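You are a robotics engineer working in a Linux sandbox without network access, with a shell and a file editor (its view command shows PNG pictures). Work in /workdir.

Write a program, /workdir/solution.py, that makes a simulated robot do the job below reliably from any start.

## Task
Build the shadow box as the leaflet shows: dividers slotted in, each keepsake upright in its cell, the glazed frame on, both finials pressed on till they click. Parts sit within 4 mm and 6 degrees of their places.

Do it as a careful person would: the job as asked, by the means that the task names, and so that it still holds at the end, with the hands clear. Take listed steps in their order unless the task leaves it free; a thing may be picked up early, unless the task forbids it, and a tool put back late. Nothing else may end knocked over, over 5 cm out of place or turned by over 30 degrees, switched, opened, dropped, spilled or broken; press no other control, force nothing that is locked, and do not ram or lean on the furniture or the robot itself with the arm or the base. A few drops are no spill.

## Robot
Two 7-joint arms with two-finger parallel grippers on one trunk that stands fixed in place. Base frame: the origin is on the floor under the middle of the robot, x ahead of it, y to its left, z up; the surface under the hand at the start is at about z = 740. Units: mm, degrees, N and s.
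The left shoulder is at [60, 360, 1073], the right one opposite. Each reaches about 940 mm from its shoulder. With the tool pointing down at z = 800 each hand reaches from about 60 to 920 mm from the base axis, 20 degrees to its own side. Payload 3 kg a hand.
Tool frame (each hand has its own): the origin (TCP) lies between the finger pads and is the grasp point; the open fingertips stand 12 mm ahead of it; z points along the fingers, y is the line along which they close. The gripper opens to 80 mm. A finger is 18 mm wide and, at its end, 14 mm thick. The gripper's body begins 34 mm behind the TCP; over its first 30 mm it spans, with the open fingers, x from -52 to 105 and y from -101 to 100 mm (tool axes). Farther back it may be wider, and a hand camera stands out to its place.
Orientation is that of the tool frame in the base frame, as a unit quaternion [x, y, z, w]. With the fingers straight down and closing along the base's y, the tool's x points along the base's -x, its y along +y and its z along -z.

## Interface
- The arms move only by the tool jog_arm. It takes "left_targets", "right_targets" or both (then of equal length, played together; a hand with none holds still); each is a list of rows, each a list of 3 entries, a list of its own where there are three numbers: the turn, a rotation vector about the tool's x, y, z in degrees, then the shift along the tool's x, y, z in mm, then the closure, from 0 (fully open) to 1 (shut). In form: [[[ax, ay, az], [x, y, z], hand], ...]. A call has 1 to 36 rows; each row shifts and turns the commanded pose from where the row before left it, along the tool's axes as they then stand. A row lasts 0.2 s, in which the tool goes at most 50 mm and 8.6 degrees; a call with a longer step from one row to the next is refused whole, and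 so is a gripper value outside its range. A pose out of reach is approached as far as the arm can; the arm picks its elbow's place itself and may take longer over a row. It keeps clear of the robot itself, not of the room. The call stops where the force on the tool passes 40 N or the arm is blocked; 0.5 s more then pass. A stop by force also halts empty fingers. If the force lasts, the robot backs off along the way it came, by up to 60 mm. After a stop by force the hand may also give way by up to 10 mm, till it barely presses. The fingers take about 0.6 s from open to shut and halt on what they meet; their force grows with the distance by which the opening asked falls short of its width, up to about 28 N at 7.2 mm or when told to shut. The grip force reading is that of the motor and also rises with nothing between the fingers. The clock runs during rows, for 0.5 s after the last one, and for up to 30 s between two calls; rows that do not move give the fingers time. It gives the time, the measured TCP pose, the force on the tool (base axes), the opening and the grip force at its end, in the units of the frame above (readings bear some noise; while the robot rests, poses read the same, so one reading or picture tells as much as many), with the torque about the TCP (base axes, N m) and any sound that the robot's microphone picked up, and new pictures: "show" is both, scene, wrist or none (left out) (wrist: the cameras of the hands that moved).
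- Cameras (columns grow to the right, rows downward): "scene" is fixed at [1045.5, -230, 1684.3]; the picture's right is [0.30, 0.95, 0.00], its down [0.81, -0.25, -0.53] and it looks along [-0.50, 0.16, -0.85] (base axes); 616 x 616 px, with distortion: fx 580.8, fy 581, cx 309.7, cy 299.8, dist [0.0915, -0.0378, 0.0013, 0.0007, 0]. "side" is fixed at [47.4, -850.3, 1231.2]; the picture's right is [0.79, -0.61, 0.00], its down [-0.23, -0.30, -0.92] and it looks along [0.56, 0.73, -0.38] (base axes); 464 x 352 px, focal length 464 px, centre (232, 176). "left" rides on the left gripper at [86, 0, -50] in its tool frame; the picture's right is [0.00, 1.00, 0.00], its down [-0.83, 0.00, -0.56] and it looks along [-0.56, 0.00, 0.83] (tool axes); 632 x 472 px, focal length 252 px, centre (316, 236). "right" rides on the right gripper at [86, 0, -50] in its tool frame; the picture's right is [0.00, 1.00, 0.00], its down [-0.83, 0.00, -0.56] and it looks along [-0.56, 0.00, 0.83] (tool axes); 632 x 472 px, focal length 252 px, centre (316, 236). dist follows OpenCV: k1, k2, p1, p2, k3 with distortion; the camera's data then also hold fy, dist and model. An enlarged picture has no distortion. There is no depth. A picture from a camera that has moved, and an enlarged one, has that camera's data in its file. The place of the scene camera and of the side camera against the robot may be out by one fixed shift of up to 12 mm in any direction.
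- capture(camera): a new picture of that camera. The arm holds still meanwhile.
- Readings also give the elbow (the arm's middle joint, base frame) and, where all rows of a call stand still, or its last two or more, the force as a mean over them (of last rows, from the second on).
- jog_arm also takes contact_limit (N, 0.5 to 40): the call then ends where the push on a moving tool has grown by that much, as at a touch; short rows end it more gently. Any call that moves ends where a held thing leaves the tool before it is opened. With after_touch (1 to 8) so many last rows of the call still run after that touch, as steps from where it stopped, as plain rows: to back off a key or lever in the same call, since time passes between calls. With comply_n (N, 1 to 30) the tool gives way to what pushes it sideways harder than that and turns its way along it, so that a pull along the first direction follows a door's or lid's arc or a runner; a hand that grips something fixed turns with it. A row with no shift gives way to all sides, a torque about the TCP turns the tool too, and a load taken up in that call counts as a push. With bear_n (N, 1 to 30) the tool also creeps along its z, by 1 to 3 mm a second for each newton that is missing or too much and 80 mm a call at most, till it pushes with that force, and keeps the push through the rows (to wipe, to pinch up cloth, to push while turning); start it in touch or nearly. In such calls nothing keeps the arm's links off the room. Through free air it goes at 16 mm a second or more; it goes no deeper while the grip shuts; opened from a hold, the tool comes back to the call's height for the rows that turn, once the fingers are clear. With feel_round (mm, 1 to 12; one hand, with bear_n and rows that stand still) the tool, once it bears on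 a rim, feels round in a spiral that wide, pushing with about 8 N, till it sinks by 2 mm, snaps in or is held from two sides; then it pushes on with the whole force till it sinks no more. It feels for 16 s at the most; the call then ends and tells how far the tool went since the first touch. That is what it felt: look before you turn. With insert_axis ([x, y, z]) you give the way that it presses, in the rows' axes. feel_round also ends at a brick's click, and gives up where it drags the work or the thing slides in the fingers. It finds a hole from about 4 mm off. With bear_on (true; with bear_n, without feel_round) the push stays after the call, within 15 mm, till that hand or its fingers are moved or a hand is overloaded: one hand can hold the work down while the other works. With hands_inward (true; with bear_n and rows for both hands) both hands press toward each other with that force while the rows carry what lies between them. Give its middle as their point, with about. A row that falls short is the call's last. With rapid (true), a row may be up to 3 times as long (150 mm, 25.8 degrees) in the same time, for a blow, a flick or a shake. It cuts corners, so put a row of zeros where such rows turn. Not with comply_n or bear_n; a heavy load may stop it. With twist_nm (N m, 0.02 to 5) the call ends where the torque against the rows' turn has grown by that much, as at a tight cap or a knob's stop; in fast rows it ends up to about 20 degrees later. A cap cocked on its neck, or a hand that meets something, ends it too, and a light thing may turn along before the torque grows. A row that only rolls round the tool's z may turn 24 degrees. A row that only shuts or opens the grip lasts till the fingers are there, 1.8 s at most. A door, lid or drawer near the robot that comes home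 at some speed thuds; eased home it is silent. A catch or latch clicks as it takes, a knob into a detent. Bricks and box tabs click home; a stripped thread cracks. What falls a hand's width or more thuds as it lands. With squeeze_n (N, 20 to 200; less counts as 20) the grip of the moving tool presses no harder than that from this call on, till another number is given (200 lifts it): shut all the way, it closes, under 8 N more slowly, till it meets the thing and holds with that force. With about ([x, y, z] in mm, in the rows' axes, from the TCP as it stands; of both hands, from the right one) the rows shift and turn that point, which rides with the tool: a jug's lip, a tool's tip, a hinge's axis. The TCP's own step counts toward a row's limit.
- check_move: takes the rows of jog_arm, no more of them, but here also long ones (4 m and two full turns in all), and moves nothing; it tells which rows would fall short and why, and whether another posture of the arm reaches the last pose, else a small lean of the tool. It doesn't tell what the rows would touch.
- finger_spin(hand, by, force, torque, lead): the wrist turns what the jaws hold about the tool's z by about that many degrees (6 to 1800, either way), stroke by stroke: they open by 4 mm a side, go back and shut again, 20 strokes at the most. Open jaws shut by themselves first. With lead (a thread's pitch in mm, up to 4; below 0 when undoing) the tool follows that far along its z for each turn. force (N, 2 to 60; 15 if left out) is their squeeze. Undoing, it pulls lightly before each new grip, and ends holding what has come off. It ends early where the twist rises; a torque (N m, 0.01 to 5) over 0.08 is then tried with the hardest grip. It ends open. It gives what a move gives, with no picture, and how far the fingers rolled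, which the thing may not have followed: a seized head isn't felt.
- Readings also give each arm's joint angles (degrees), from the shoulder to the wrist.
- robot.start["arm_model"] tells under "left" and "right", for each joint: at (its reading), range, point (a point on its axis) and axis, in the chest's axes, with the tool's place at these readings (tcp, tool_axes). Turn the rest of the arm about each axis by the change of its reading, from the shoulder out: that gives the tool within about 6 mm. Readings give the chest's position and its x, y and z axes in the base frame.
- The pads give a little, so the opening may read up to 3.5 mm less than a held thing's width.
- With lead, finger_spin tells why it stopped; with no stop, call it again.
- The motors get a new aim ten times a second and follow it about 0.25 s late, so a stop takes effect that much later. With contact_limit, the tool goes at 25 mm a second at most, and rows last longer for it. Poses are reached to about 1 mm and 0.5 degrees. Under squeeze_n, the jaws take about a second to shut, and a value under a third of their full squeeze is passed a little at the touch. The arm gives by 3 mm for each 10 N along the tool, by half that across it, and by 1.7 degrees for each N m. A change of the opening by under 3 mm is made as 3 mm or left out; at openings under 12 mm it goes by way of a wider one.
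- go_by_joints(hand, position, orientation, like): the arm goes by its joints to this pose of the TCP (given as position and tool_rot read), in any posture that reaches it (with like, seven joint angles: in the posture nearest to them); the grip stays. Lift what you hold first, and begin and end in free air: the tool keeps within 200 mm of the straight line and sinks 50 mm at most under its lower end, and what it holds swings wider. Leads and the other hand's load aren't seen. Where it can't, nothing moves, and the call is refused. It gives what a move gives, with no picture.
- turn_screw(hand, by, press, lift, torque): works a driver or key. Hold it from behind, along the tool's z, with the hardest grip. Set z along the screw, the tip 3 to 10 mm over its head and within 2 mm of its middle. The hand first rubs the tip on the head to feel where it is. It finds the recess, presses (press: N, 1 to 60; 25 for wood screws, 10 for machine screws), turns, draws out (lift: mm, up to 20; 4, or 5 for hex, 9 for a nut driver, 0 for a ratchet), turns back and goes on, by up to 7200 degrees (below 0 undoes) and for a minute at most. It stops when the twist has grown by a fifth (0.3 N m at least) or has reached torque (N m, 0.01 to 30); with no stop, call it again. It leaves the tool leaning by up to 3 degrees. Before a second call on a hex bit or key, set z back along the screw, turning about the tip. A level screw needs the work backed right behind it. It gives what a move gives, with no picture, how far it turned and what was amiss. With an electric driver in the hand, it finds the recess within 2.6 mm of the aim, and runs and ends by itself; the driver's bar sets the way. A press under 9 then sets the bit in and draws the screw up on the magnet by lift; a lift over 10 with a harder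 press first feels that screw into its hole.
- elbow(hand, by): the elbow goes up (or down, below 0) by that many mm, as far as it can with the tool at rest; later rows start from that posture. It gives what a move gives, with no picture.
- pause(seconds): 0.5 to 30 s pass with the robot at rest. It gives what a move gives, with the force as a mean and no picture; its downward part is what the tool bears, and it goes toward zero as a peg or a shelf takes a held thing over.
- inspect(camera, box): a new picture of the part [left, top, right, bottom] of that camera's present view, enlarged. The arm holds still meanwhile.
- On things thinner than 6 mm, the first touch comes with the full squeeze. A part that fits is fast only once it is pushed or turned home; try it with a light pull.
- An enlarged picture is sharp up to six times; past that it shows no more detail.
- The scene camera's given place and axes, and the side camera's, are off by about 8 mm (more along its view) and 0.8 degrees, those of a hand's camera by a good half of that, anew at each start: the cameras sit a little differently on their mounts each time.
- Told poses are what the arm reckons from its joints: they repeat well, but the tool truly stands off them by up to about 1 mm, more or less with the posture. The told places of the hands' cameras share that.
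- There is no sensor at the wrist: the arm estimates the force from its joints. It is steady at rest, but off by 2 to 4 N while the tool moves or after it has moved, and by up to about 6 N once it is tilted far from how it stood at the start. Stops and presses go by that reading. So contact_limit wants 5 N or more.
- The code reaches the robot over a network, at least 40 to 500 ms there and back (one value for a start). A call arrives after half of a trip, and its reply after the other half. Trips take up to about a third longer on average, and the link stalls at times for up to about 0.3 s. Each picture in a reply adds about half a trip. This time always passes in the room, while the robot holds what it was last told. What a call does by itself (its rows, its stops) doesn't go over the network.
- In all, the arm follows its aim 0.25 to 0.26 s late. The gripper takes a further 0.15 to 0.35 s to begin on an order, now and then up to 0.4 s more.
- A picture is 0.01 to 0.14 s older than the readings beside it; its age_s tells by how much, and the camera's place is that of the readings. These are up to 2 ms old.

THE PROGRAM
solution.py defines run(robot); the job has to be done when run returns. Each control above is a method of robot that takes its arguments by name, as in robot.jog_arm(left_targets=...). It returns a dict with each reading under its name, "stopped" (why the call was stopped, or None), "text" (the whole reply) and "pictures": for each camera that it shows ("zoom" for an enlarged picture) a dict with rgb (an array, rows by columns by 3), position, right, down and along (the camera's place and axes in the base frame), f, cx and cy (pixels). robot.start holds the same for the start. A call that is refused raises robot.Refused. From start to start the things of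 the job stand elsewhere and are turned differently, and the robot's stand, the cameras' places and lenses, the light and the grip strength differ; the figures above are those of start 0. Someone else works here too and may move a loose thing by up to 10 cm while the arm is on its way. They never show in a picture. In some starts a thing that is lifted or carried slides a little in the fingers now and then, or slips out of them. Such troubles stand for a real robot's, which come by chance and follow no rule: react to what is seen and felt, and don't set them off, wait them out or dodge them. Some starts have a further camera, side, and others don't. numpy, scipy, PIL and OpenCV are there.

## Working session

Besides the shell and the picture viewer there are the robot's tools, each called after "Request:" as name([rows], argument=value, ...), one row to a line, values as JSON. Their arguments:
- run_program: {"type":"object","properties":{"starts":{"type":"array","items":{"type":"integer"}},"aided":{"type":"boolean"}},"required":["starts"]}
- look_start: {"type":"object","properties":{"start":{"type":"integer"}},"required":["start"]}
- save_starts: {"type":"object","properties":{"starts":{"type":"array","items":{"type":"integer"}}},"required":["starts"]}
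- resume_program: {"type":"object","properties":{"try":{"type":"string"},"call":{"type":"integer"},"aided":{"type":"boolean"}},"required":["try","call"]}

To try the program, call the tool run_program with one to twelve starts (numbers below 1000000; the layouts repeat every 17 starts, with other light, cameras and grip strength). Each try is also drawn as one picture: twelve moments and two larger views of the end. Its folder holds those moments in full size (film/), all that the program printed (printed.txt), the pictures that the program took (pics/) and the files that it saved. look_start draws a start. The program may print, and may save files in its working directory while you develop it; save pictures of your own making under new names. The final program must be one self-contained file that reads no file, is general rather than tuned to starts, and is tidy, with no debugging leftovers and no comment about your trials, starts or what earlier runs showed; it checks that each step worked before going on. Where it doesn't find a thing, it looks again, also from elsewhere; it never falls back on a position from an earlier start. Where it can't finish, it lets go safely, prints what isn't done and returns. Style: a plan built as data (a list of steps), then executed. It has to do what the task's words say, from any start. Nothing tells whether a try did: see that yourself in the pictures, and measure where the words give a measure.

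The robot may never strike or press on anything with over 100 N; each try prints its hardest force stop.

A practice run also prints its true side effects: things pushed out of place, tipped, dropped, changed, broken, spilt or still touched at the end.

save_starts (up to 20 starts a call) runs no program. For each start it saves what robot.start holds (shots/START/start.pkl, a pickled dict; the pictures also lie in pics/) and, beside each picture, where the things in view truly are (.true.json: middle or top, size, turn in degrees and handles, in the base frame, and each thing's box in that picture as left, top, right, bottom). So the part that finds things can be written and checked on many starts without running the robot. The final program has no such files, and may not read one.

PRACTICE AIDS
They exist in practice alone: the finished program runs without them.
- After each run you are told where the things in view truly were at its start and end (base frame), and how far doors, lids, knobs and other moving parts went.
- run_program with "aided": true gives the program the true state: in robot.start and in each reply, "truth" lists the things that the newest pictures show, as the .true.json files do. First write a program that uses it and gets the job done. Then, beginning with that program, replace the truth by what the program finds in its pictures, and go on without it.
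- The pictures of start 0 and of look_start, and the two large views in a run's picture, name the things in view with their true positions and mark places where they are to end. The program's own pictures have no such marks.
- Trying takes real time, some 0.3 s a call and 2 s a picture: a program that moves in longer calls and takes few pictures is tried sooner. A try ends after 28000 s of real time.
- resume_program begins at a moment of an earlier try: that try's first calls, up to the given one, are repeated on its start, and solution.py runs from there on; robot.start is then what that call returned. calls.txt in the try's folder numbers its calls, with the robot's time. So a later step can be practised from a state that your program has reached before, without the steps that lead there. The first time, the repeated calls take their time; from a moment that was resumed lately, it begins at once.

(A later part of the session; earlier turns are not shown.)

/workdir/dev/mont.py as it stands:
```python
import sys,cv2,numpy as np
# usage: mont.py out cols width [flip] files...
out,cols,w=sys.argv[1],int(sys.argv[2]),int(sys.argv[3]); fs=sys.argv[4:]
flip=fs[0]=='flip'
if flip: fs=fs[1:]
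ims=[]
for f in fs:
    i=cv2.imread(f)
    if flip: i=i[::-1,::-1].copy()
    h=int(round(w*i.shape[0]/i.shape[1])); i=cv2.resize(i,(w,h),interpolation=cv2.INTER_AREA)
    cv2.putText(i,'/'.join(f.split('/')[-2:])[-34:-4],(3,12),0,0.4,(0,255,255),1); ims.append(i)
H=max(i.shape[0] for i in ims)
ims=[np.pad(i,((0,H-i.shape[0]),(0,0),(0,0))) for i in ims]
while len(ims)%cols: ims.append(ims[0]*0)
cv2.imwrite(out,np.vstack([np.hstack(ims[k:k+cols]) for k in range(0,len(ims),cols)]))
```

Request:
resume_program(try="runs/008_start1", call=203, aided=true)

```text
start 1: the program ran to its end; ended at 328 s after 73 calls; force stops 1, the hardest at 71 N; side effects: none; picture: runs/009_start1/film.png
truly, at the start (base frame, mm): shadow box case middle [599.0, 0.0, 774.0], turned -90.0 degrees; long teal divider middle [594.0, 270.0, 766.0], turned -90.0 degrees; short yellow divider middle [662.0, 270.0, 766.0], turned -90.0 degrees; long teal divider middle [628.0, 270.0, 766.0], turned -90.0 degrees; short yellow divider middle [696.0, 270.0, 766.0], turned -90.0 degrees; red cotton reel middle [440.0, -70.0, 760.0], turned -90.0 degrees; white watch face middle [478.0, 160.0, 753.0], turned -177.0 degrees; tiny green ink bottle middle [465.0, 394.0, 760.0], turned -85.0 degrees; orange toadstool middle [467.0, 349.0, 761.0], turned -180.0 degrees; pink cast rose middle [450.0, -300.0, 757.0], turned -153.0 degrees; blue thimble middle [389.0, 28.0, 759.0], turned -169.0 degrees; gold cog middle [378.0, -136.0, 752.0], turned -122.0 degrees; purple china knob middle [404.0, -210.0, 759.0], turned -6.0 degrees; small brown nest middle [402.0, 116.0, 760.0], turned 145.0 degrees; glazed gold frame middle [610.0, -275.0, 754.0], turned -90.0 degrees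; black finial middle [453.0, 17.0, 756.0], turned -131.0 degrees
truly, at the end (base frame, mm): shadow box case middle [601.0, 1.0, 774.0], turned -90.0 degrees; long teal divider middle [620.0, 2.0, 767.0], turned -90.0 degrees; short yellow divider middle [592.0, -32.0, 767.0], turned 1.0 degrees; long teal divider middle [563.0, 0.0, 767.0], turned -90.0 degrees; short yellow divider middle [591.0, 34.0, 767.0], turned 0.0 degrees; red cotton reel middle [650.0, 70.0, 766.0], turned -90.0 degrees; white watch face middle [648.0, 2.0, 759.0], turned -177.0 degrees; orange toadstool middle [592.0, 70.0, 767.0], turned -89.0 degrees; pink cast rose middle [590.0, 5.0, 763.0], turned -153.0 degrees; blue thimble middle [588.0, -63.0, 765.0], turned -168.0 degrees; gold cog middle [533.0, 68.0, 760.0], turned -123.0 degrees; purple china knob middle [534.0, 1.0, 765.0], turned -6.0 degrees; small brown nest middle [532.0, -64.0, 766.0], turned 144.0 degrees; glazed gold frame middle [590.0, 2.0, 788.0], turned -90.0 degrees; black finial middle [592.0, -103.0, 804.0], turned -131.0 degrees; black finial middle [590.0, 103.0, 804.0], turned 52.0 degrees
.0, 804.0], -131.0, 0), ('black finial', [403.0, -52.0, 756.0], 52.0, 0)]
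 right cmd [403. -52. 850.] err [ 0.  -0.2 -0.4] rot [-0.   -0.23  0.  ] F [0.8, 0.4, 0.4] w 29.8 0.1 t 307.2
 right cmd [403. -52. 785.] err [ 0.6 -0.1 -0.5] rot [0. 0. 0.] F [0.5, -0.3, -0.3] w 29.8 0.0 t 308.2
TRUTH [('black finial', [592.0, -103.0, 804.0], -131.0, 0), ('black finial', [403.0, -52.0, 756.0], 52.0, 0)]
 right cmd [403. -52. 763.] err [ 0.4 -0.6 -0.5] rot [-0.   -0.11  0.  ] F [0.3, 1.2, 0.7] w 29.8 0.1 t 309.8
still right cmd [403. -52. 763.] err [ 0.3 -0.5 -0.3] rot [-0.   -0.11  0.  ] F [0.2, 1.3, 0.7] w 29.8 0.1 t 310.6
grip right cmd [403. -52. 763.] err [ 0.3 -0.6 -0.3] rot [-0.   -0.11  0.  ] F [0.3, 1.3, 0.7] w 14.0 29.9 t 311.8
 right cmd [403. -52. 850.] err [ 0.2 -0.2 -0.9] rot [0. 0. 0.] F [-0.3, 2.0, -1.9] w 14.0 29.7 t 312.8
 right cmd [591. 103. 850.] err [ 0.3  0.5 -0.3] rot [ 0.11 -0.11 -0.  ] F [0.2, 0.3, -0.3] w 14.0 29.8 t 314.6
 right cmd [591. 103. 821.] err [-0.2 -0.3  0.1] rot [ 0.11 -0.11 -0.  ] F [0.6, -1.1, 0.0] w 14.0 30.6 t 315.4
still right cmd [591. 103. 821.] err [-0.3 -0.6 -0.6] rot [-0.   -0.11  0.  ] F [0.8, -1.1, 0.3] w 14.0 29.9 t 316.2
   >> ["stopped in row 9 (right hand): the force on the tool changed by as much as was asked; the commanded pose now lies on the row's line, as far along as t"]
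 right cmd [590.9 103.4 809.8] err [0. 0. 0.] rot [0. 0. 0.] F [-0.2, 0.3, 1.3] w 14.0 30.3 t 318.8
still right cmd [590.9 103.4 809.8] err [0.  0.1 0. ] rot [0. 0. 0.] F [-0.2, 0.3, 1.1] w 14.0 30.1 t 319.6
 right cmd [591. 103. 804.] err [0.1 0.5 5.5] rot [ 0.23 -0.11  0.11] F [-3.9, -0.4, 10.9] w 14.0 29.6 t 320.8
still right cmd [591. 103. 804.] err [0.2 0.5 5.5] rot [ 0.23 -0.11  0.11] F [-3.8, -0.4, 11.2] w 14.0 29.7 t 321.6
 right cmd [591. 103. 804.] err [0.3 0.5 5.5] rot [ 0.23 -0.11  0.11] F [-3.6, -0.3, 11.2] w 14.0 30.1 t 322.4
still right cmd [591. 103. 804.] err [0.3 0.5 5.5] rot [ 0.23 -0.11  0.11] F [-3.4, -0.3, 11.2] w 14.0 30.3 t 323.2
grip right cmd [591. 103. 804.] err [0.2 0.3 5.7] rot [ 0.23 -0.11  0.11] F [0.4, 1.2, 0.3] w 26.0 0.1 t 324.9
 right cmd [591. 103. 860.] err [ 0.1 -1.  -1.1] rot [0.23 0.   0.11] F [0.4, -0.1, -0.7] w 26.0 0.1 t 325.9
TRUTH [('glazed gold frame', [590.0, 2.0, 788.0], -90.0, 0), ('black finial', [592.0, -103.0, 804.0], -131.0, 0), ('black finial', [590.0, 103.0, 804.0], 52.0, 0)]
 right cmd [640.   0. 900.] err [ 0.1 -0.9 -0.7] rot [ 0.02 -0.04  0.11] F [0.6, 0.0, -0.9] w 26.0 0.1 t 327.6
```

```bash
cd /workdir; R=$(ls -d runs/* | tail -1); cut -c1-200 $R/printed.txt | head -56; python3 dev/mont.py view/a.png 3 632 flip $R/f0.png $R/f1.png $R/f2.png $R/f3.png $R/fin0.png $R/grid.png
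```

```text
 right cmd [ 519. -275.  850.] err [0.3 0.1 0.7] rot [-0.24 -0.41  0.16] F [0.6, 1.2, 0.4] w 27.8 0.0 t 247.4
 right cmd [ 519. -275.  780.] err [ 0.4 -0.3  0.8] rot [-0.24 -0.08  0.  ] F [0.2, 0.8, -0.1] w 27.8 0.0 t 248.5
still right cmd [ 519. -275.  780.] err [ 0.3 -0.3  0.8] rot [-0.24 -0.08  0.  ] F [0.2, 0.9, 0.0] w 27.8 0.1 t 249.7
   >> ["stopped in row 8 (right hand): the force on the tool changed by as much as was asked; the commanded pose now lies on the row's line, as far along as t"]
 right cmd [ 519.  -275.5  763.2] err [0. 0. 0.] rot [0. 0. 0.] F [-0.2, 0.4, 0.0] w 27.8 0.0 t 251.9
still right cmd [ 519.  -275.5  763.2] err [0.2 0.1 0. ] rot [0. 0. 0.] F [-0.4, 0.5, 0.2] w 27.8 0.2 t 252.7
 right cmd [ 519.  -275.5  764.7] err [ 0.2  0.2 -0.2] rot [0. 0. 0.] F [0.0, 0.7, -0.5] w 27.8 0.1 t 253.5
still right cmd [ 519.  -275.5  764.7] err [ 0.1  0.2 -0.4] rot [0. 0. 0.] F [0.2, 0.6, -0.5] w 27.8 0.0 t 254.7
[0.09, -0.15, -0.03]
grip right cmd [ 519.  -275.5  764.7] err [ 0.   0.2 -0.3] rot [0. 0. 0.] F [-0.1, 0.9, -0.6] w 15.6 30.3 t 255.9
 right cmd [ 519.  -275.   794.3] err [ 0.3 -0.  -0.6] rot [-0.08  0.24 -0.  ] F [-1.7, 0.4, -1.4] w 15.6 30.2 t 257.5
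still right cmd [ 519.  -275.   794.3] err [ 0.3 -0.  -0.6] rot [-0.08  0.24 -0.  ] F [-1.6, 0.4, -1.4] w 15.6 29.8 t 258.7
[0.12, -0.06, -0.04]
TRUTH [('glazed gold frame', [610.0, -275.0, 783.0], -90.0, 0)]
 right cmd [ 519.  -275.   834.3] err [-0.2  0.4 -0.6] rot [-0.08  0.24 -0.  ] F [0.6, 0.9, -2.4] w 15.6 30.3 t 260.6
still right cmd [ 519.  -275.   834.3] err [-0.2  0.5 -0.6] rot [-0.08  0.24 -0.  ] F [0.5, 1.0, -2.2] w 15.6 30.0 t 261.9
TRUTH [('glazed gold frame', [610.0, -274.0, 823.0], -90.0, 0)]
 right cmd [500.    0.  834.3] err [-0.6 -0.7  0. ] rot [ 0.08 -0.08 -0.08] F [-1.3, 0.2, -1.8] w 15.6 30.2 t 265.4
still right cmd [500.    0.  834.3] err [-0.7 -0.7  0.2] rot [ 0.08 -0.08 -0.08] F [-1.2, 0.3, -2.3] w 15.6 29.9 t 266.6
TRUTH [('shadow box case', [600.0, 0.0, 774.0], -90.0, 0), ('glazed gold frame', [590.0, 0.0, 824.0], -90.0, 0)]
 left cmd [480. 300. 830.] err [-0.6  1.9  0.1] rot [-0.02  0.09  0.07] F [0.5, -0.3, -0.8] w 80.0 0.1 t 271.0
 right cmd [500.    0.  822.3] err [-0.5 -0.3 -0.1] rot [ 0.08 -0.08 -0.08] F [-0.3, -0.7, -2.2] w 15.6 29.7 t 271.9
still right cmd [500.    0.  822.3] err [-0.6 -0.4 -0.1] rot [ 0.08 -0.08 -0.08] F [-0.2, -0.7, -2.3] w 15.6 30.1 t 273.1
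   >> ["stopped in row 10 (right hand): the force on the tool changed by as much as was asked; the commanded pose now lies on the row's line, as far along as "]
 right cmd [499.8   0.2 798. ] err [0. 0. 0.] rot [0. 0. 0.] F [0.2, -0.8, 0.5] w 15.6 29.4 t 276.0
still right cmd [499.8   0.2 798. ] err [ 0.  -0.1  0. ] rot [0. 0. 0.] F [-0.1, -0.5, 0.5] w 15.6 30.4 t 277.3
TRUTH [('shadow box case', [600.0, 0.0, 774.0], -90.0, 0), ('glazed gold frame', [591.0, 0.0, 788.0], -90.0, 0)]
grip right cmd [499.8   0.2 798. ] err [0. 0. 0.] rot [0. 0. 0.] F [0.2, -0.5, 0.4] w 25.6 0.1 t 278.6
 right cmd [499.8   0.2 878. ] err [ 0.2 -0.8  0. ] rot [ 0.08  0.24 -0.08] F [-0.9, 0.3, 0.4] w 25.6 0.0 t 279.6
TRUTH [('shadow box case', [600.0, 0.0, 774.0], -90.0, 0), ('glazed gold frame', [591.0, 0.0, 788.0], -90.0, 0)]
 left cmd [450. 450. 950.] err [-0.5  2.5  0.3] rot [ 0.23 -0.    0.34] F [1.6, -2.2, 0.2] w 80.0 0.0 t 282.8
 right cmd [453.  17. 850.] err [-0.3 -0.4  0.9] rot [-0.    0.23 -0.11] F [0.0, -0.6, -0.6] w 29.6 0.0 t 285.8
 right cmd [453.  17. 785.] err [-0.3 -0.5  0.3] rot [-0.    0.23  0.11] F [-1.6, 0.1, -0.3] w 29.6 0.0 t 286.8
TRUTH [('black finial', [453.0, 17.0, 756.0], -131.0, 0), ('black finial', [403.0, -52.0, 756.0], 52.0, 0)]
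 right cmd [453.  17. 763.] err [-0.7 -0.4  0.9] rot [-0.    0.23  0.11] F [-0.9, 0.4, 0.3] w 29.6 0.1 t 288.4
still right cmd [453.  17. 763.] err [-0.7 -0.4  1. ] rot [-0.    0.23  0.11] F [-0.9, 0.4, 0.3] w 29.6 0.0 t 289.2
grip right cmd [453.  17. 763.] err [-0.7 -0.4  1. ] rot [-0.    0.23  0.11] F [-0.9, 0.4, 0.2] w 14.0 30.2 t 290.4
 right cmd [453.  17. 850.] err [ 0.1 -0.4 -0.2] rot [-0.11  0.34  0.11] F [1.0, 0.1, -1.4] w 14.0 30.0 t 291.4
 right cmd [ 591. -103.  850.] err [ 0.4 -0.3  0.7] rot [-0.    0.23  0.11] F [-1.4, 0.4, -0.5] w 14.0 29.9 t 293.0
 right cmd [ 591. -103.  821.] err [ 0.3 -0.5  0.6] rot [-0.    0.23  0.11] F [-1.4, -0.8, 0.8] w 14.0 29.8 t 293.8
still right cmd [ 591. -103.  821.] err [ 0.2 -0.5  0.2] rot [-0.    0.23  0.11] F [-1.1, -0.7, 0.6] w 14.0 29.8 t 294.6
   >> ["stopped in row 7 (right hand): the force on the tool changed by as much as was asked; the commanded pose now lies on the row's line, as far along as t"]
 right cmd [ 590.5 -103.3  811.4] err [0. 0. 0.] rot [0. 0. 0.] F [-2.1, 0.5, 2.1] w 14.0 30.0 t 296.7
still right cmd [ 590.5 -103.3  811.4] err [0.1 0.  0. ] rot [0. 0. 0.] F [-2.3, 0.3, 2.2] w 14.0 29.9 t 297.5
   >> ["stopped in row 4 (right hand): the force on the tool changed by as much as was asked; the commanded pose now lies on the row's line, as far along as t"]
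 right cmd [ 590.7 -103.1  811.4] err [0. 0. 0.] rot [0. 0. 0.] F [-2.4, 0.2, 3.7] w 14.0 29.7 t 299.2
still right cmd [ 590.7 -103.1  811.4] err [0. 0. 0.] rot [0. 0. 0.] F [-2.0, 0.5, 3.3] w 14.0 30.1 t 300.0
 right cmd [ 591. -103.  804.] err [-0.  -0.1  7. ] rot [0. 0. 0.] F [-9.5, -2.0, 17.6] w 14.0 29.9 t 301.4
still right cmd [ 591. -103.  804.] err [0.5 0.1 6.5] rot [ 0.   -0.11  0.  ] F [-7.3, -2.4, 16.1] w 14.0 30.5 t 302.2
grip right cmd [ 591. -103.  804.] err [0.4 0.1 6.9] rot [0. 0. 0.] F [-2.1, 0.1, 1.0] w 25.8 0.1 t 304.3
 right cmd [ 591. -103.  860.] err [ 0.6 -0.4 -0.4] rot [-0.11 -0.    0.  ] F [-1.0, -0.7, 0.1] w 25.8 0.0 t 305.3
TRUTH [('glazed gold frame', [590.0, 1.0, 788.0], -90.0, 0), ('black finial', [592.0, -103.0, 804.0], -131.0, 0), ('black finial', [403.0, -52.0, 756.0], 52.0, 0)]
 right cmd [403. -52. 850.] err [ 0.  -0.2 -0.4] rot [-0.   -0.23  0.  ] F [0.8, 0.4, 0.4] w 29.8 0.1 t 307.2
 right cmd [403. -52. 785.] err [ 0.6 -0.1 -0.5] rot [0. 0. 0.] F [0.5, -0.3, -0.3] w 29.8 0.0 t 308.2
TRUTH [('black finial', [592.0, -103.0, 804.0], -131.0, 0), ('black finial', [403.0, -52.0, 756.0], 52.0, 0)]
 right cmd [403. -52. 763.] err [ 0.4 -0.6 -0.5] rot [-0.   -0.11  0.  ] F [0.3, 1.2, 0.7] w 29.8 0.1 t 309.8
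```

View /workdir/view/a.png

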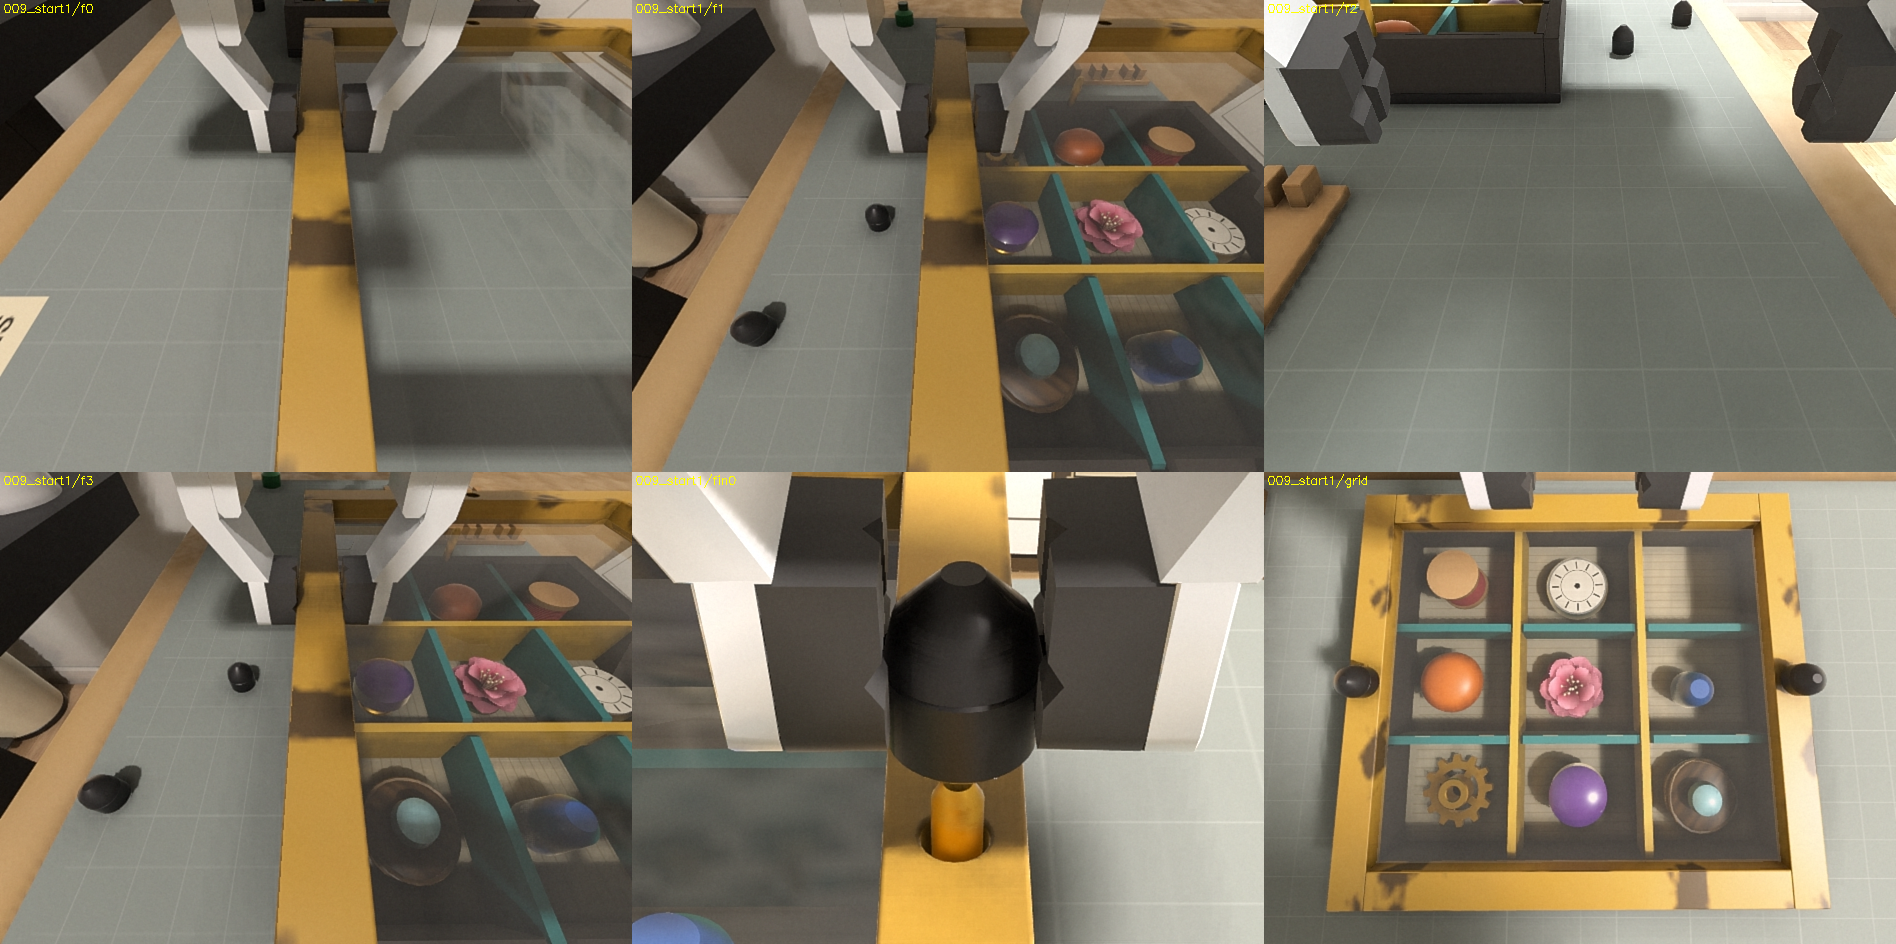

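```bash
cd /workdir && ls && ls dev runs && cat dev/base.py && cat truth_all.txt | head -60
```

```text
dev
pics
runs
shots
solution.py
start0
truth_all.txt
view
dev:
base.py
e1.py
e2.py
e3.py
e4.py
e5.py
e6.py
e7.py
fitcase.py
m_left.npy
m_right.npy
meas.py
mont.py
t1.py

runs:
002_start1
003_start1
004_start1
005_start1
006_start1
007_start1
008_start1
009_start1
import json, math, pickle, time
import numpy as np, cv2
from scipy.spatial.transform import Rotation as Rot
np.set_printoptions(suppress=True)
R0 = np.diag([-1.0, 1.0, -1.0])
def rz(a): return Rot.from_euler('z', a, degrees=True).as_matrix()
def down(yaw=0.0, pitch=0.0, roll=0.0):
    return rz(yaw) @ Rot.from_euler('y', -pitch, degrees=True).as_matrix() @ Rot.from_euler('x', roll, degrees=True).as_matrix() @ R0
def swing_twist(R, h):
    z = R[:, 2]; ax = np.cross([0, 0, -1.0], z); s = np.linalg.norm(ax)
    sw = ax / s * math.atan2(s, -z[2]) if s > 1e-9 else np.zeros(3)
    T = Rot.from_rotvec(-sw).as_matrix() @ R @ R0.T
    yaw = math.degrees(math.atan2(T[1, 0], T[0, 0])); mid = 65 if h == 'right' else -65
    return sw, (yaw - mid + 180) % 360 - 180 + mid

class Bot:
    def __init__(s, robot):
        s.r = robot; s.last = robot.start; s.grip = {'left': 0.0, 'right': 0.0}; s.n = 0; s.log = []
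        s.cmd = {h: s.pose(h) for h in ('left', 'right')}
    def pose(s, h):
        return np.array(s.last[h + '_position'], float), Rot.from_quat(s.last[h + '_tool_rot']).as_matrix()
    def rows(s, h, p, R, grip=None, step=45.0, astep=8.0):
        p0, Ra = s.cmd[h]
        g = s.grip[h] if grip is None else grip
        s0, y0 = swing_twist(Ra, h); s1, y1 = swing_twist(R, h)
        n = max(1, math.ceil(max(np.linalg.norm(p - p0) / step, math.hypot(np.degrees(np.linalg.norm(s1 - s0)), y1 - y0) * 1.05 / astep)))
        out = []; Ri = Ra
        for i in range(1, n + 1):
            Rn = Rot.from_rotvec(s0 + (s1 - s0) * i / n).as_matrix() @ rz(y0 + (y1 - y0) * i / n) @ R0
            out.append([list(np.degrees(Rot.from_matrix(Ri.T @ Rn).as_rotvec())), list(Ri.T @ (p - p0) / n), g]); Ri = Rn
        return out
    def jog(s, h, rows, **k):
        for i in range(0, len(rows), 36):
            s.last = s.r.jog_arm(**{h + '_targets': [[[float(a) for a in r[0]], [float(a) for a in r[1]], float(r[2])] for r in rows[i:i + 36]]}, **k)
            p, R = s.cmd[h]
            for r in rows[i:i + 36]:
                p = p + R @ r[1]; R = R @ Rot.from_rotvec(r[0], degrees=True).as_matrix()
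            s.cmd[h] = (p, R)
            extra = [l for l in s.last['text'].split('\n') if not l.startswith(('left_', 'right_', 'chest', 'time_s', 'stops so')) and 'joints allow' not in l]
            if extra: print('   >>', [e[:150] for e in extra])
            if s.last['stopped'] or np.linalg.norm(s.pose(h)[0] - p) > 12:
                s.cmd[h] = s.pose(h); break
        s.grip[h] = rows[-1][2]
        return s.last
    def say(s, h, tag=''):
        p, R = s.cmd[h]; q, Q = s.pose(h)
        print(tag, h, 'cmd', np.round(p, 1), 'err', np.round(q - p, 1), 'rot', np.round(np.degrees(Rot.from_matrix(Q @ R.T).as_rotvec()), 2), 'F', s.last[h + '_ft_force'], 'w', s.last[h + '_gripper_width'], s.last[h + '_finger_force'], 't', s.last['time_s'])
    def move(s, h, p, R=None, grip=None, step=45.0, astep=8.0, **k):
        p = np.array(p, float)
        if R is None: R = s.cmd[h][1]
        s.jog(h, s.rows(h, p, R, grip, step, astep), **k)
        s.say(h)
        return s.last
    def hand(s, h, width, **k):
        s.jog(h, [[[0, 0, 0], [0, 0, 0], 1 - width / 80]], **k); s.say(h, 'grip')
    def shot(s, cam, name, box=None):
        r = s.r.inspect(camera=cam, box=[int(b) for b in box]) if box is not None else s.r.capture(camera=cam)
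        p = r['pictures']['zoom' if box is not None else cam]
        cv2.imwrite(name + '.png', p['rgb'][:, :, ::-1])
        pickle.dump({'pic': p, 'truth': r.get('truth'), 'pose': {h: s.pose(h) for h in ('left', 'right')}, 'last': {k: v for k, v in s.last.items() if k != 'pictures'}}, open(name + '.pkl', 'wb'))
        return p

def project(p, X):
    d = np.asarray(X, float) - p['position']
    z = d @ p['along']
    return np.stack([p['cx'] + p['f'] * (d @ p['right']) / z, p['cy'] + p['f'] * (d @ p['down']) / z], -1)
== start 0 [628.8, 279.5, 995.9] [619.3, -308.2, 1024.3] [-0.001, 1.0, 0.0, 0.0] [-0.1, -0.0, 1072.9] [1.0, 0.0004, 0.0] ['scene', 'right', 'left', 'side'] [1045.5 -230.  1684.3]
    black finial             [565.0, -189.0, 756.0] [15.0, 15.0, 17.0] 158.0 0 [748.0, 765.0] {}
    blue thimble             [466.0, 247.0, 759.0] [21.0, 21.0, 22.0] 77.0 0 [748.0, 770.0] {}
    glazed gold frame        [601.0, -415.0, 754.0] [222.0, 198.0, 12.0] 90.0 0 [748.0, 760.0] {}
    gold cog                 [421.0, -127.0, 751.0] [37.0, 37.0, 12.0] 123.0 15 [738.0, 763.0] {}
    long teal divider        [644.0, 220.0, 766.0] [200.0, 4.0, 27.0] -90.0 0 [753.0, 780.0] {}
    long teal divider        [678.0, 220.0, 766.0] [200.0, 4.0, 27.0] -90.0 0 [753.0, 780.0] {}
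    orange toadstool         [552.0, 320.0, 761.0] [33.0, 33.0, 26.0] 178.0 0 [748.0, 774.0] {}
    pink cast rose           [492.0, -105.0, 757.0] [33.0, 33.0, 18.0] 73.0 0 [748.0, 765.0] {}
    purple china knob        [441.0, -229.0, 759.0] [30.0, 30.0, 23.0] 149.0 0 [748.0, 771.0] {}
    red cotton reel          [448.0, 124.0, 760.0] [28.0, 28.0, 25.0] -81.0 0 [748.0, 773.0] {}
    shadow box case          [650.0, -50.0, 774.0] [218.0, 213.0, 53.0] -90.0 0 [748.0, 801.0] {}
    short yellow divider     [712.0, 220.0, 766.0] [176.0, 4.0, 27.0] -90.0 0 [753.0, 780.0] {}
    short yellow divider     [746.0, 220.0, 766.0] [176.0, 4.0, 27.0] -90.0 0 [753.0, 780.0] {}
    small brown nest         [426.0, 45.0, 757.0] [38.0, 38.0, 24.0] -133.0 31 [733.0, 781.0] {}
    tiny green ink bottle    [471.0, 337.0, 760.0] [27.0, 27.0, 25.0] -143.0 0 [748.0, 773.0] {}
    white watch face         [521.0, 180.0, 753.0] [36.0, 36.0, 11.0] -175.0 0 [748.0, 759.0] {}
== start 1 [651.5, 226.9, 1046.1] [634.6, -217.8, 1024.9] [0.0, 1.0, 0.0, 0.0] [0.0, 0.1, 1073.0] [1.0, 0.0004, 0.0] ['scene', 'right', 'left', 'side'] [ 206.4 -663.9 1526.3]
    black finial             [453.0, 17.0, 756.0] [15.0, 15.0, 17.0] -131.0 0 [748.0, 765.0] {}
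    blue thimble             [389.0, 28.0, 759.0] [21.0, 21.0, 22.0] -169.0 0 [748.0, 770.0] {}
    glazed gold frame        [610.0, -275.0, 754.0] [222.0, 198.0, 12.0] -90.0 0 [748.0, 760.0] {}
    gold cog                 [378.0, -136.0, 752.0] [37.0, 37.0, 12.0] -122.0 20 [738.0, 766.0] {}
    long teal divider        [594.0, 270.0, 766.0] [200.0, 4.0, 27.0] -90.0 0 [753.0, 780.0] {}
    long teal divider        [628.0, 270.0, 766.0] [200.0, 4.0, 27.0] -90.0 0 [753.0, 780.0] {}
    orange toadstool         [467.0, 349.0, 761.0] [33.0, 33.0, 26.0] -180.0 0 [748.0, 774.0] {}
    pink cast rose           [450.0, -300.0, 757.0] [33.0, 33.0, 18.0] -153.0 0 [748.0, 765.0] {}
    purple china knob        [404.0, -210.0, 759.0] [30.0, 30.0, 23.0] -6.0 0 [748.0, 771.0] {}
    red cotton reel          [440.0, -70.0, 760.0] [28.0, 28.0, 25.0] -90.0 0 [748.0, 773.0] {}
    shadow box case          [599.0, 0.0, 774.0] [218.0, 213.0, 53.0] -90.0 0 [748.0, 801.0] {}
    short yellow divider     [662.0, 270.0, 766.0] [176.0, 4.0, 27.0] -90.0 0 [753.0, 780.0] {}
    short yellow divider     [696.0, 270.0, 766.0] [176.0, 4.0, 27.0] -90.0 0 [753.0, 780.0] {}
    small brown nest         [402.0, 116.0, 760.0] [38.0, 38.0, 24.0] 145.0 0 [748.0, 772.0] {}
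    tiny green ink bottle    [465.0, 394.0, 760.0] [27.0, 27.0, 25.0] -85.0 0 [748.0, 773.0] {}
    white watch face         [478.0, 160.0, 753.0] [36.0, 36.0, 11.0] -177.0 0 [748.0, 759.0] {}
== start 2 [614.1, 264.9, 1036.7] [598.0, -315.0, 1027.7] [-0.001, 1.0, 0.0, 0.0] [-0.1, -0.1, 1072.9] [1.0, 0.0, 0.0] ['scene', 'right', 'left', 'side'] [ 235.8 -653.8 1562.1]
    black finial             [437.0, -275.0, 756.0] [15.0, 15.0, 17.0] 143.0 0 [748.0, 765.0] {}
    blue thimble             [372.0, 206.0, 751.0] [21.0, 21.0, 22.0] -144.0 0 [740.0, 762.0] {}
    glazed gold frame        [610.0, -275.0, 754.0] [222.0, 198.0, 12.0] -90.0 0 [748.0, 760.0] {}
    gold cog                 [440.0, 70.0, 754.0] [37.0, 37.0, 12.0] -90.0 0 [748.0, 760.0] {}
    long teal divider        [594.0, 270.0, 766.0] [200.0, 4.0, 27.0] -90.0 0 [753.0, 780.0] {}
    long teal divider        [628.0, 270.0, 766.0] [200.0, 4.0, 27.0] -90.0 0 [753.0, 780.0] {}
    orange toadstool         [456.0, 298.0, 761.0] [33.0, 33.0, 26.0] -46.0 0 [748.0, 774.0] {}
    pink cast rose           [375.0, 9.0, 753.0] [33.0, 33.0, 18.0] 77.0 26 [736.0, 770.0] {}
    purple china knob        [468.0, -182.0, 759.0] [30.0, 30.0, 23.0] -120.0 0 [748.0, 771.0] {}
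    red cotton reel          [404.0, -351.0, 760.0] [28.0, 28.0, 25.0] -147.0 0 [748.0, 773.0] {}
    shadow box case          [600.0, 0.0, 774.0] [218.0, 213.0, 53.0] -90.0 0 [748.0, 801.0] {}
    short yellow divider     [662.0, 270.0, 766.0] [176.0, 4.0, 27.0] -90.0 0 [753.0, 780.0] {}
    short yellow divider     [696.0, 270.0, 766.0] [176.0, 4.0, 27.0] -90.0 0 [753.0, 780.0] {}
    small brown nest         [374.0, 139.0, 756.0] [38.0, 38.0, 24.0] -35.0 23 [735.0, 778.0] {}
    tiny green ink bottle    [416.0, -81.0, 760.0] [27.0, 27.0, 25.0] 164.0 0 [748.0, 773.0] {}
    white watch face         [506.0, 202.0, 753.0] [36.0, 36.0, 11.0] 19.0 0 [748.0, 759.0] {}
== start 3 [632.3, 288.1, 992.2] [610.3, -279.7, 1054.6] [0.0, 1.0, 0.0, 0.0] [0.0, -0.1, 1072.9] [1.0, 0.0004, 0.0] ['scene', 'right', 'left', 'side'] [  105.5 -1144.3  1571.6]
    black finial             [452.0, -73.0, 756.0] [15.0, 15.0, 17.0] 163.0 0 [748.0, 765.0] {}
    blue thimble             [516.0, 348.0, 759.0] [21.0, 21.0, 22.0] 118.0 0 [748.0, 770.0] {}
    glazed gold frame        [674.0, -404.0, 754.0] [222.0, 198.0, 12.0] 174.0 0 [748.0, 760.0] {}
    gold cog                 [508.0, -270.0, 754.0] [37.0, 37.0, 12.0] 134.0 0 [748.0, 760.0] {}
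    long teal divider        [644.0, 220.0, 766.0] [200.0, 4.0, 27.0] -90.0 0 [753.0, 780.0] {}
    long teal divider        [678.0, 220.0, 766.0] [200.0, 4.0, 27.0] -90.0 0 [753.0, 780.0] {}
    orange toadstool         [493.0, 250.0, 761.0] [33.0, 33.0, 26.0] 81.0 0 [748.0, 774.0] {}
    pink cast rose           [490.0, -190.0, 757.0] [33.0, 33.0, 18.0] -90.0 0 [748.0, 765.0] {}
```

```bash
cd /workdir && cat dev/fitcase.py && cat dev/e7.py && cat dev/mont.py
```

```text
import sys; sys.path.insert(0,'dev')
from base import *
np.set_printoptions(suppress=True,linewidth=200)
from scipy.ndimage import map_coordinates, gaussian_filter
def load(f):
    d=pickle.load(open(f,'rb')); p=d['pic']
    p['R']=np.stack([p['right'],p['down'],p['along']],1); u,_,vt=np.linalg.svd(p['R']); p['R']=u@vt
    p['L']=gaussian_filter(p['rgb'].astype(float).mean(2),0.7)
    return p
def cam(p,m):
    return p['position']+p['R']@m[:3], p['R']@Rot.from_rotvec(m[3:6],degrees=True).as_matrix()
def proj(p,m,X):
    c,R=cam(p,m); d=(X-c)@R
    f=p['f']*(1+(m[6] if len(m)>6 else 0)/100)
    return d[...,:2]/d[...,2:]*f+[p['cx']-.5,p['cy']-.5]
A=np.linspace(-1,1,40)[:,None]
def segs(g,cl):
    ox,oy,ix,iy,zt,zf,zl=g; S=[]
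    for ax in (0,1):
        o,i=(ox,oy)[ax],(ix,iy)[ax]; lo,li=(oy,ox)[ax],(iy,ix)[ax]
        for s in (-1,1):
            n=np.zeros(3); n[ax]=s; t=np.zeros(3); t[1-ax]=1
            z=0 if cl[ax]*s>o else zt
            S.append((n*o+t*A*.9*lo+[0,0,z],t+0*A,n+0*A))
            z=zl if cl[ax]*s>i else zf
            S.append((n*i+t*A*.8*li+[0,0,z],t+0*A,-n+0*A))
    return [np.concatenate(x) for x in zip(*S)]
def search(p,uv,nn,rng):
    t=np.arange(-rng-1,rng+1.01,.5)
    P=uv[:,None]+nn[:,None]*t[None,:,None]
    ok=((P>2)&(P<[629,469])).all((1,2))
    v=map_coordinates(p['L'],[P[...,1],P[...,0]],order=1)
    g=(v[:,2:]-v[:,:-2]); 
    gl=g/(v[:,1:-1]+15)
    k=gl[:,1:-1].argmax(1)+1; i=np.arange(len(k))
    k=np.clip(k+np.stack([g[i,np.clip(k+d,0,g.shape[1]-1)] for d in (-2,-1,0,1,2)],1).argmax(1)-2,1,g.shape[1]-2)
    a,b,c=g[i,k-1],g[i,k],g[i,k+1]
    off=t[1:-1][k]+np.clip(.5*.5*(a-c)/np.minimum(a-2*b+c,-1e-9),-.5,.5)
    return uv+nn*off[:,None], ok&(b>3)
def gn(res,x,nd,scale,it=4):
    for _ in range(it):
        r=res(x); J=np.stack([(res(x+np.eye(len(x))[k]*1e-3)-r)/1e-3 for k in range(len(x))],1)
        w=np.ones(len(r)); w[:nd]=1/(1+(r[:nd]/scale)**2)
        x=x-np.linalg.solve((J.T*w)@J+1e-9*np.eye(len(x)),(J.T*w)@r)
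    return x,r
if __name__=='__main__':
  for h in ('right','left'):
    P=[load(f'runs/005_start1/calz_{h}{k}.pkl') for k in range(8)]
    x=np.r_[np.zeros(7),590,0,748,-90, 109,97,97,85,33,5,31,np.zeros(48)]
    def W(x,X): return X@rz(x[10]).T+x[7:10]
    for rng in (25,15,8,4,3,2,2):
        obs=[]
        for k,p in enumerate(P):
            m=x[:7].copy(); m[:6]+=x[18+6*k:24+6*k]
            cl=(cam(p,m)[0]-x[7:10])@rz(x[10])
            X,T,N=segs(x[11:18],cl); uv=proj(p,m,W(x,X)); tt=proj(p,m,W(x,X+T))-uv; tt/=np.linalg.norm(tt,axis=1)[:,None]
            nn=np.c_[-tt[:,1],tt[:,0]]; nn*=np.sign(((proj(p,m,W(x,X+N))-uv)*nn).sum(1))[:,None]
            q,ok=search(p,uv,nn,rng); obs.append((cl,q,nn,ok))
        def res(y):
            r=[]
            for k,(p,(cl,q,nn,ok)) in enumerate(zip(P,obs)):
                X=segs(y[11:18],cl)[0]; m=y[:7].copy(); m[:6]+=y[18+6*k:24+6*k]
                r.append((((proj(p,m,W(y,X))-q)*nn).sum(1))[ok])
            return np.r_[np.concatenate(r),(y[11:15]-[109,97,97,85])*(30 if rng>3 else np.array([30,30,.1,.1])),(y[15:18]-[33,5,31])*(30 if rng>3 else .1),y[6]*1000,(y[9]-748)*.01,(y[18:].reshape(-1,6)/[.4,.4,.4,.05,.05,.05]).ravel()*.5]
        nd=sum(o[3].sum() for o in obs)
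        x,r=gn(res,x,nd,rng/4)
        print(h,rng,np.round(x[:18],2),np.median(np.abs(r[:nd])))
    print(np.round(x[18:].reshape(-1,6),2))
    np.save(f'dev/m_{h}.npy',x)
def TR(b, cam, key):
    print('TRUTH', [(t['name'], t['centre'], t['yaw'], t['tilt']) for t in b.r.capture(camera=cam)['truth'] if any(k in t['name'] for k in key)])
def still(b, h, n=1, **k):
    b.jog(h, [[[0, 0, 0], [0, 0, 0], b.grip[h]]] * n, **k); b.say(h, 'still')
def run(robot):
    b = Bot(robot); h = 'right'
    b.move(h, [519, -275, 850], down(90), grip=1 - 28 / 80)
    b.move(h, [519, -275, 780]); still(b, h, 3)
    b.move(h, [519, -275, 755], step=3, contact_limit=6); still(b, h)
    b.move(h, b.cmd[h][0] + [0, 0, 1.5]); still(b, h, 3); print(b.last['right_ft_torque'])
    z0 = b.pose(h)[0][2]
    b.hand(h, 0)
    b.move(h, [519, -275, z0 + 30], step=6); still(b, h, 3); print(b.last['right_ft_torque'])
    TR(b, h, ['frame']); b.shot(h, 'f0')
    b.move(h, [519, -275, z0 + 70], step=10); still(b, h, 3)
    TR(b, h, ['frame'])
    b.move(h, [500, 0, z0 + 70], step=20); still(b, h, 3)
    TR(b, h, ['frame', 'case']); b.shot(h, 'f1')
    b.move('left', [480, 300, 830], down(-90, 15)); b.shot('left', 'f2', [166, 150, 466, 375])
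    b.move(h, [500, 0, z0 + 58], step=20); still(b, h, 3); b.shot(h, 'f3')
    b.move(h, [500, 0, z0 + 29], step=3, contact_limit=8); still(b, h, 3)
    TR(b, h, ['frame', 'case'])
    b.hand(h, 26)
    b.move(h, b.cmd[h][0] + [0, 0, 80]); TR(b, h, ['frame', 'case'])
    b.move('left', [450, 450, 950], down())
    for k, (xy, py) in enumerate([((453, 17), -103), ((403, -52), 103)]):
        b.move(h, [*xy, 850], down(), grip=1 - 30 / 80)
        b.move(h, [*xy, 785]); TR(b, h, ['finial'])
        b.move(h, [*xy, 748 + 3 + 12], step=10, contact_limit=8); still(b, h)
        b.hand(h, 0)
        b.move(h, [*xy, 850]); b.move(h, [591, py, 850]); b.move(h, [591, py, 801 + 15 + 5]); still(b, h)
        b.shot(h, f'fin{k}', [236, 270, 396, 390])
        for j in range(3):
            b.move(h, [591, py, 792 + 15 - 3], step=2, contact_limit=8 + 11 * j); still(b, h)
        b.hand(h, 26)
        b.move(h, [591, py, 860]); TR(b, h, ['finial', 'frame'])
    b.move(h, [640, 0, 900], down(0, -25)); b.shot(h, 'grid', [106, 30, 526, 344])
import sys,cv2,numpy as np
# usage: mont.py out cols width [flip] files...
out,cols,w=sys.argv[1],int(sys.argv[2]),int(sys.argv[3]); fs=sys.argv[4:]
flip=fs[0]=='flip'
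if flip: fs=fs[1:]
ims=[]
for f in fs:
    i=cv2.imread(f)
    if flip: i=i[::-1,::-1].copy()
    h=int(round(w*i.shape[0]/i.shape[1])); i=cv2.resize(i,(w,h),interpolation=cv2.INTER_AREA)
    cv2.putText(i,'/'.join(f.split('/')[-2:])[-34:-4],(3,12),0,0.4,(0,255,255),1); ims.append(i)
H=max(i.shape[0] for i in ims)
ims=[np.pad(i,((0,H-i.shape[0]),(0,0),(0,0))) for i in ims]
while len(ims)%cols: ims.append(ims[0]*0)
cv2.imwrite(out,np.vstack([np.hstack(ims[k:k+cols]) for k in range(0,len(ims),cols)]))
```

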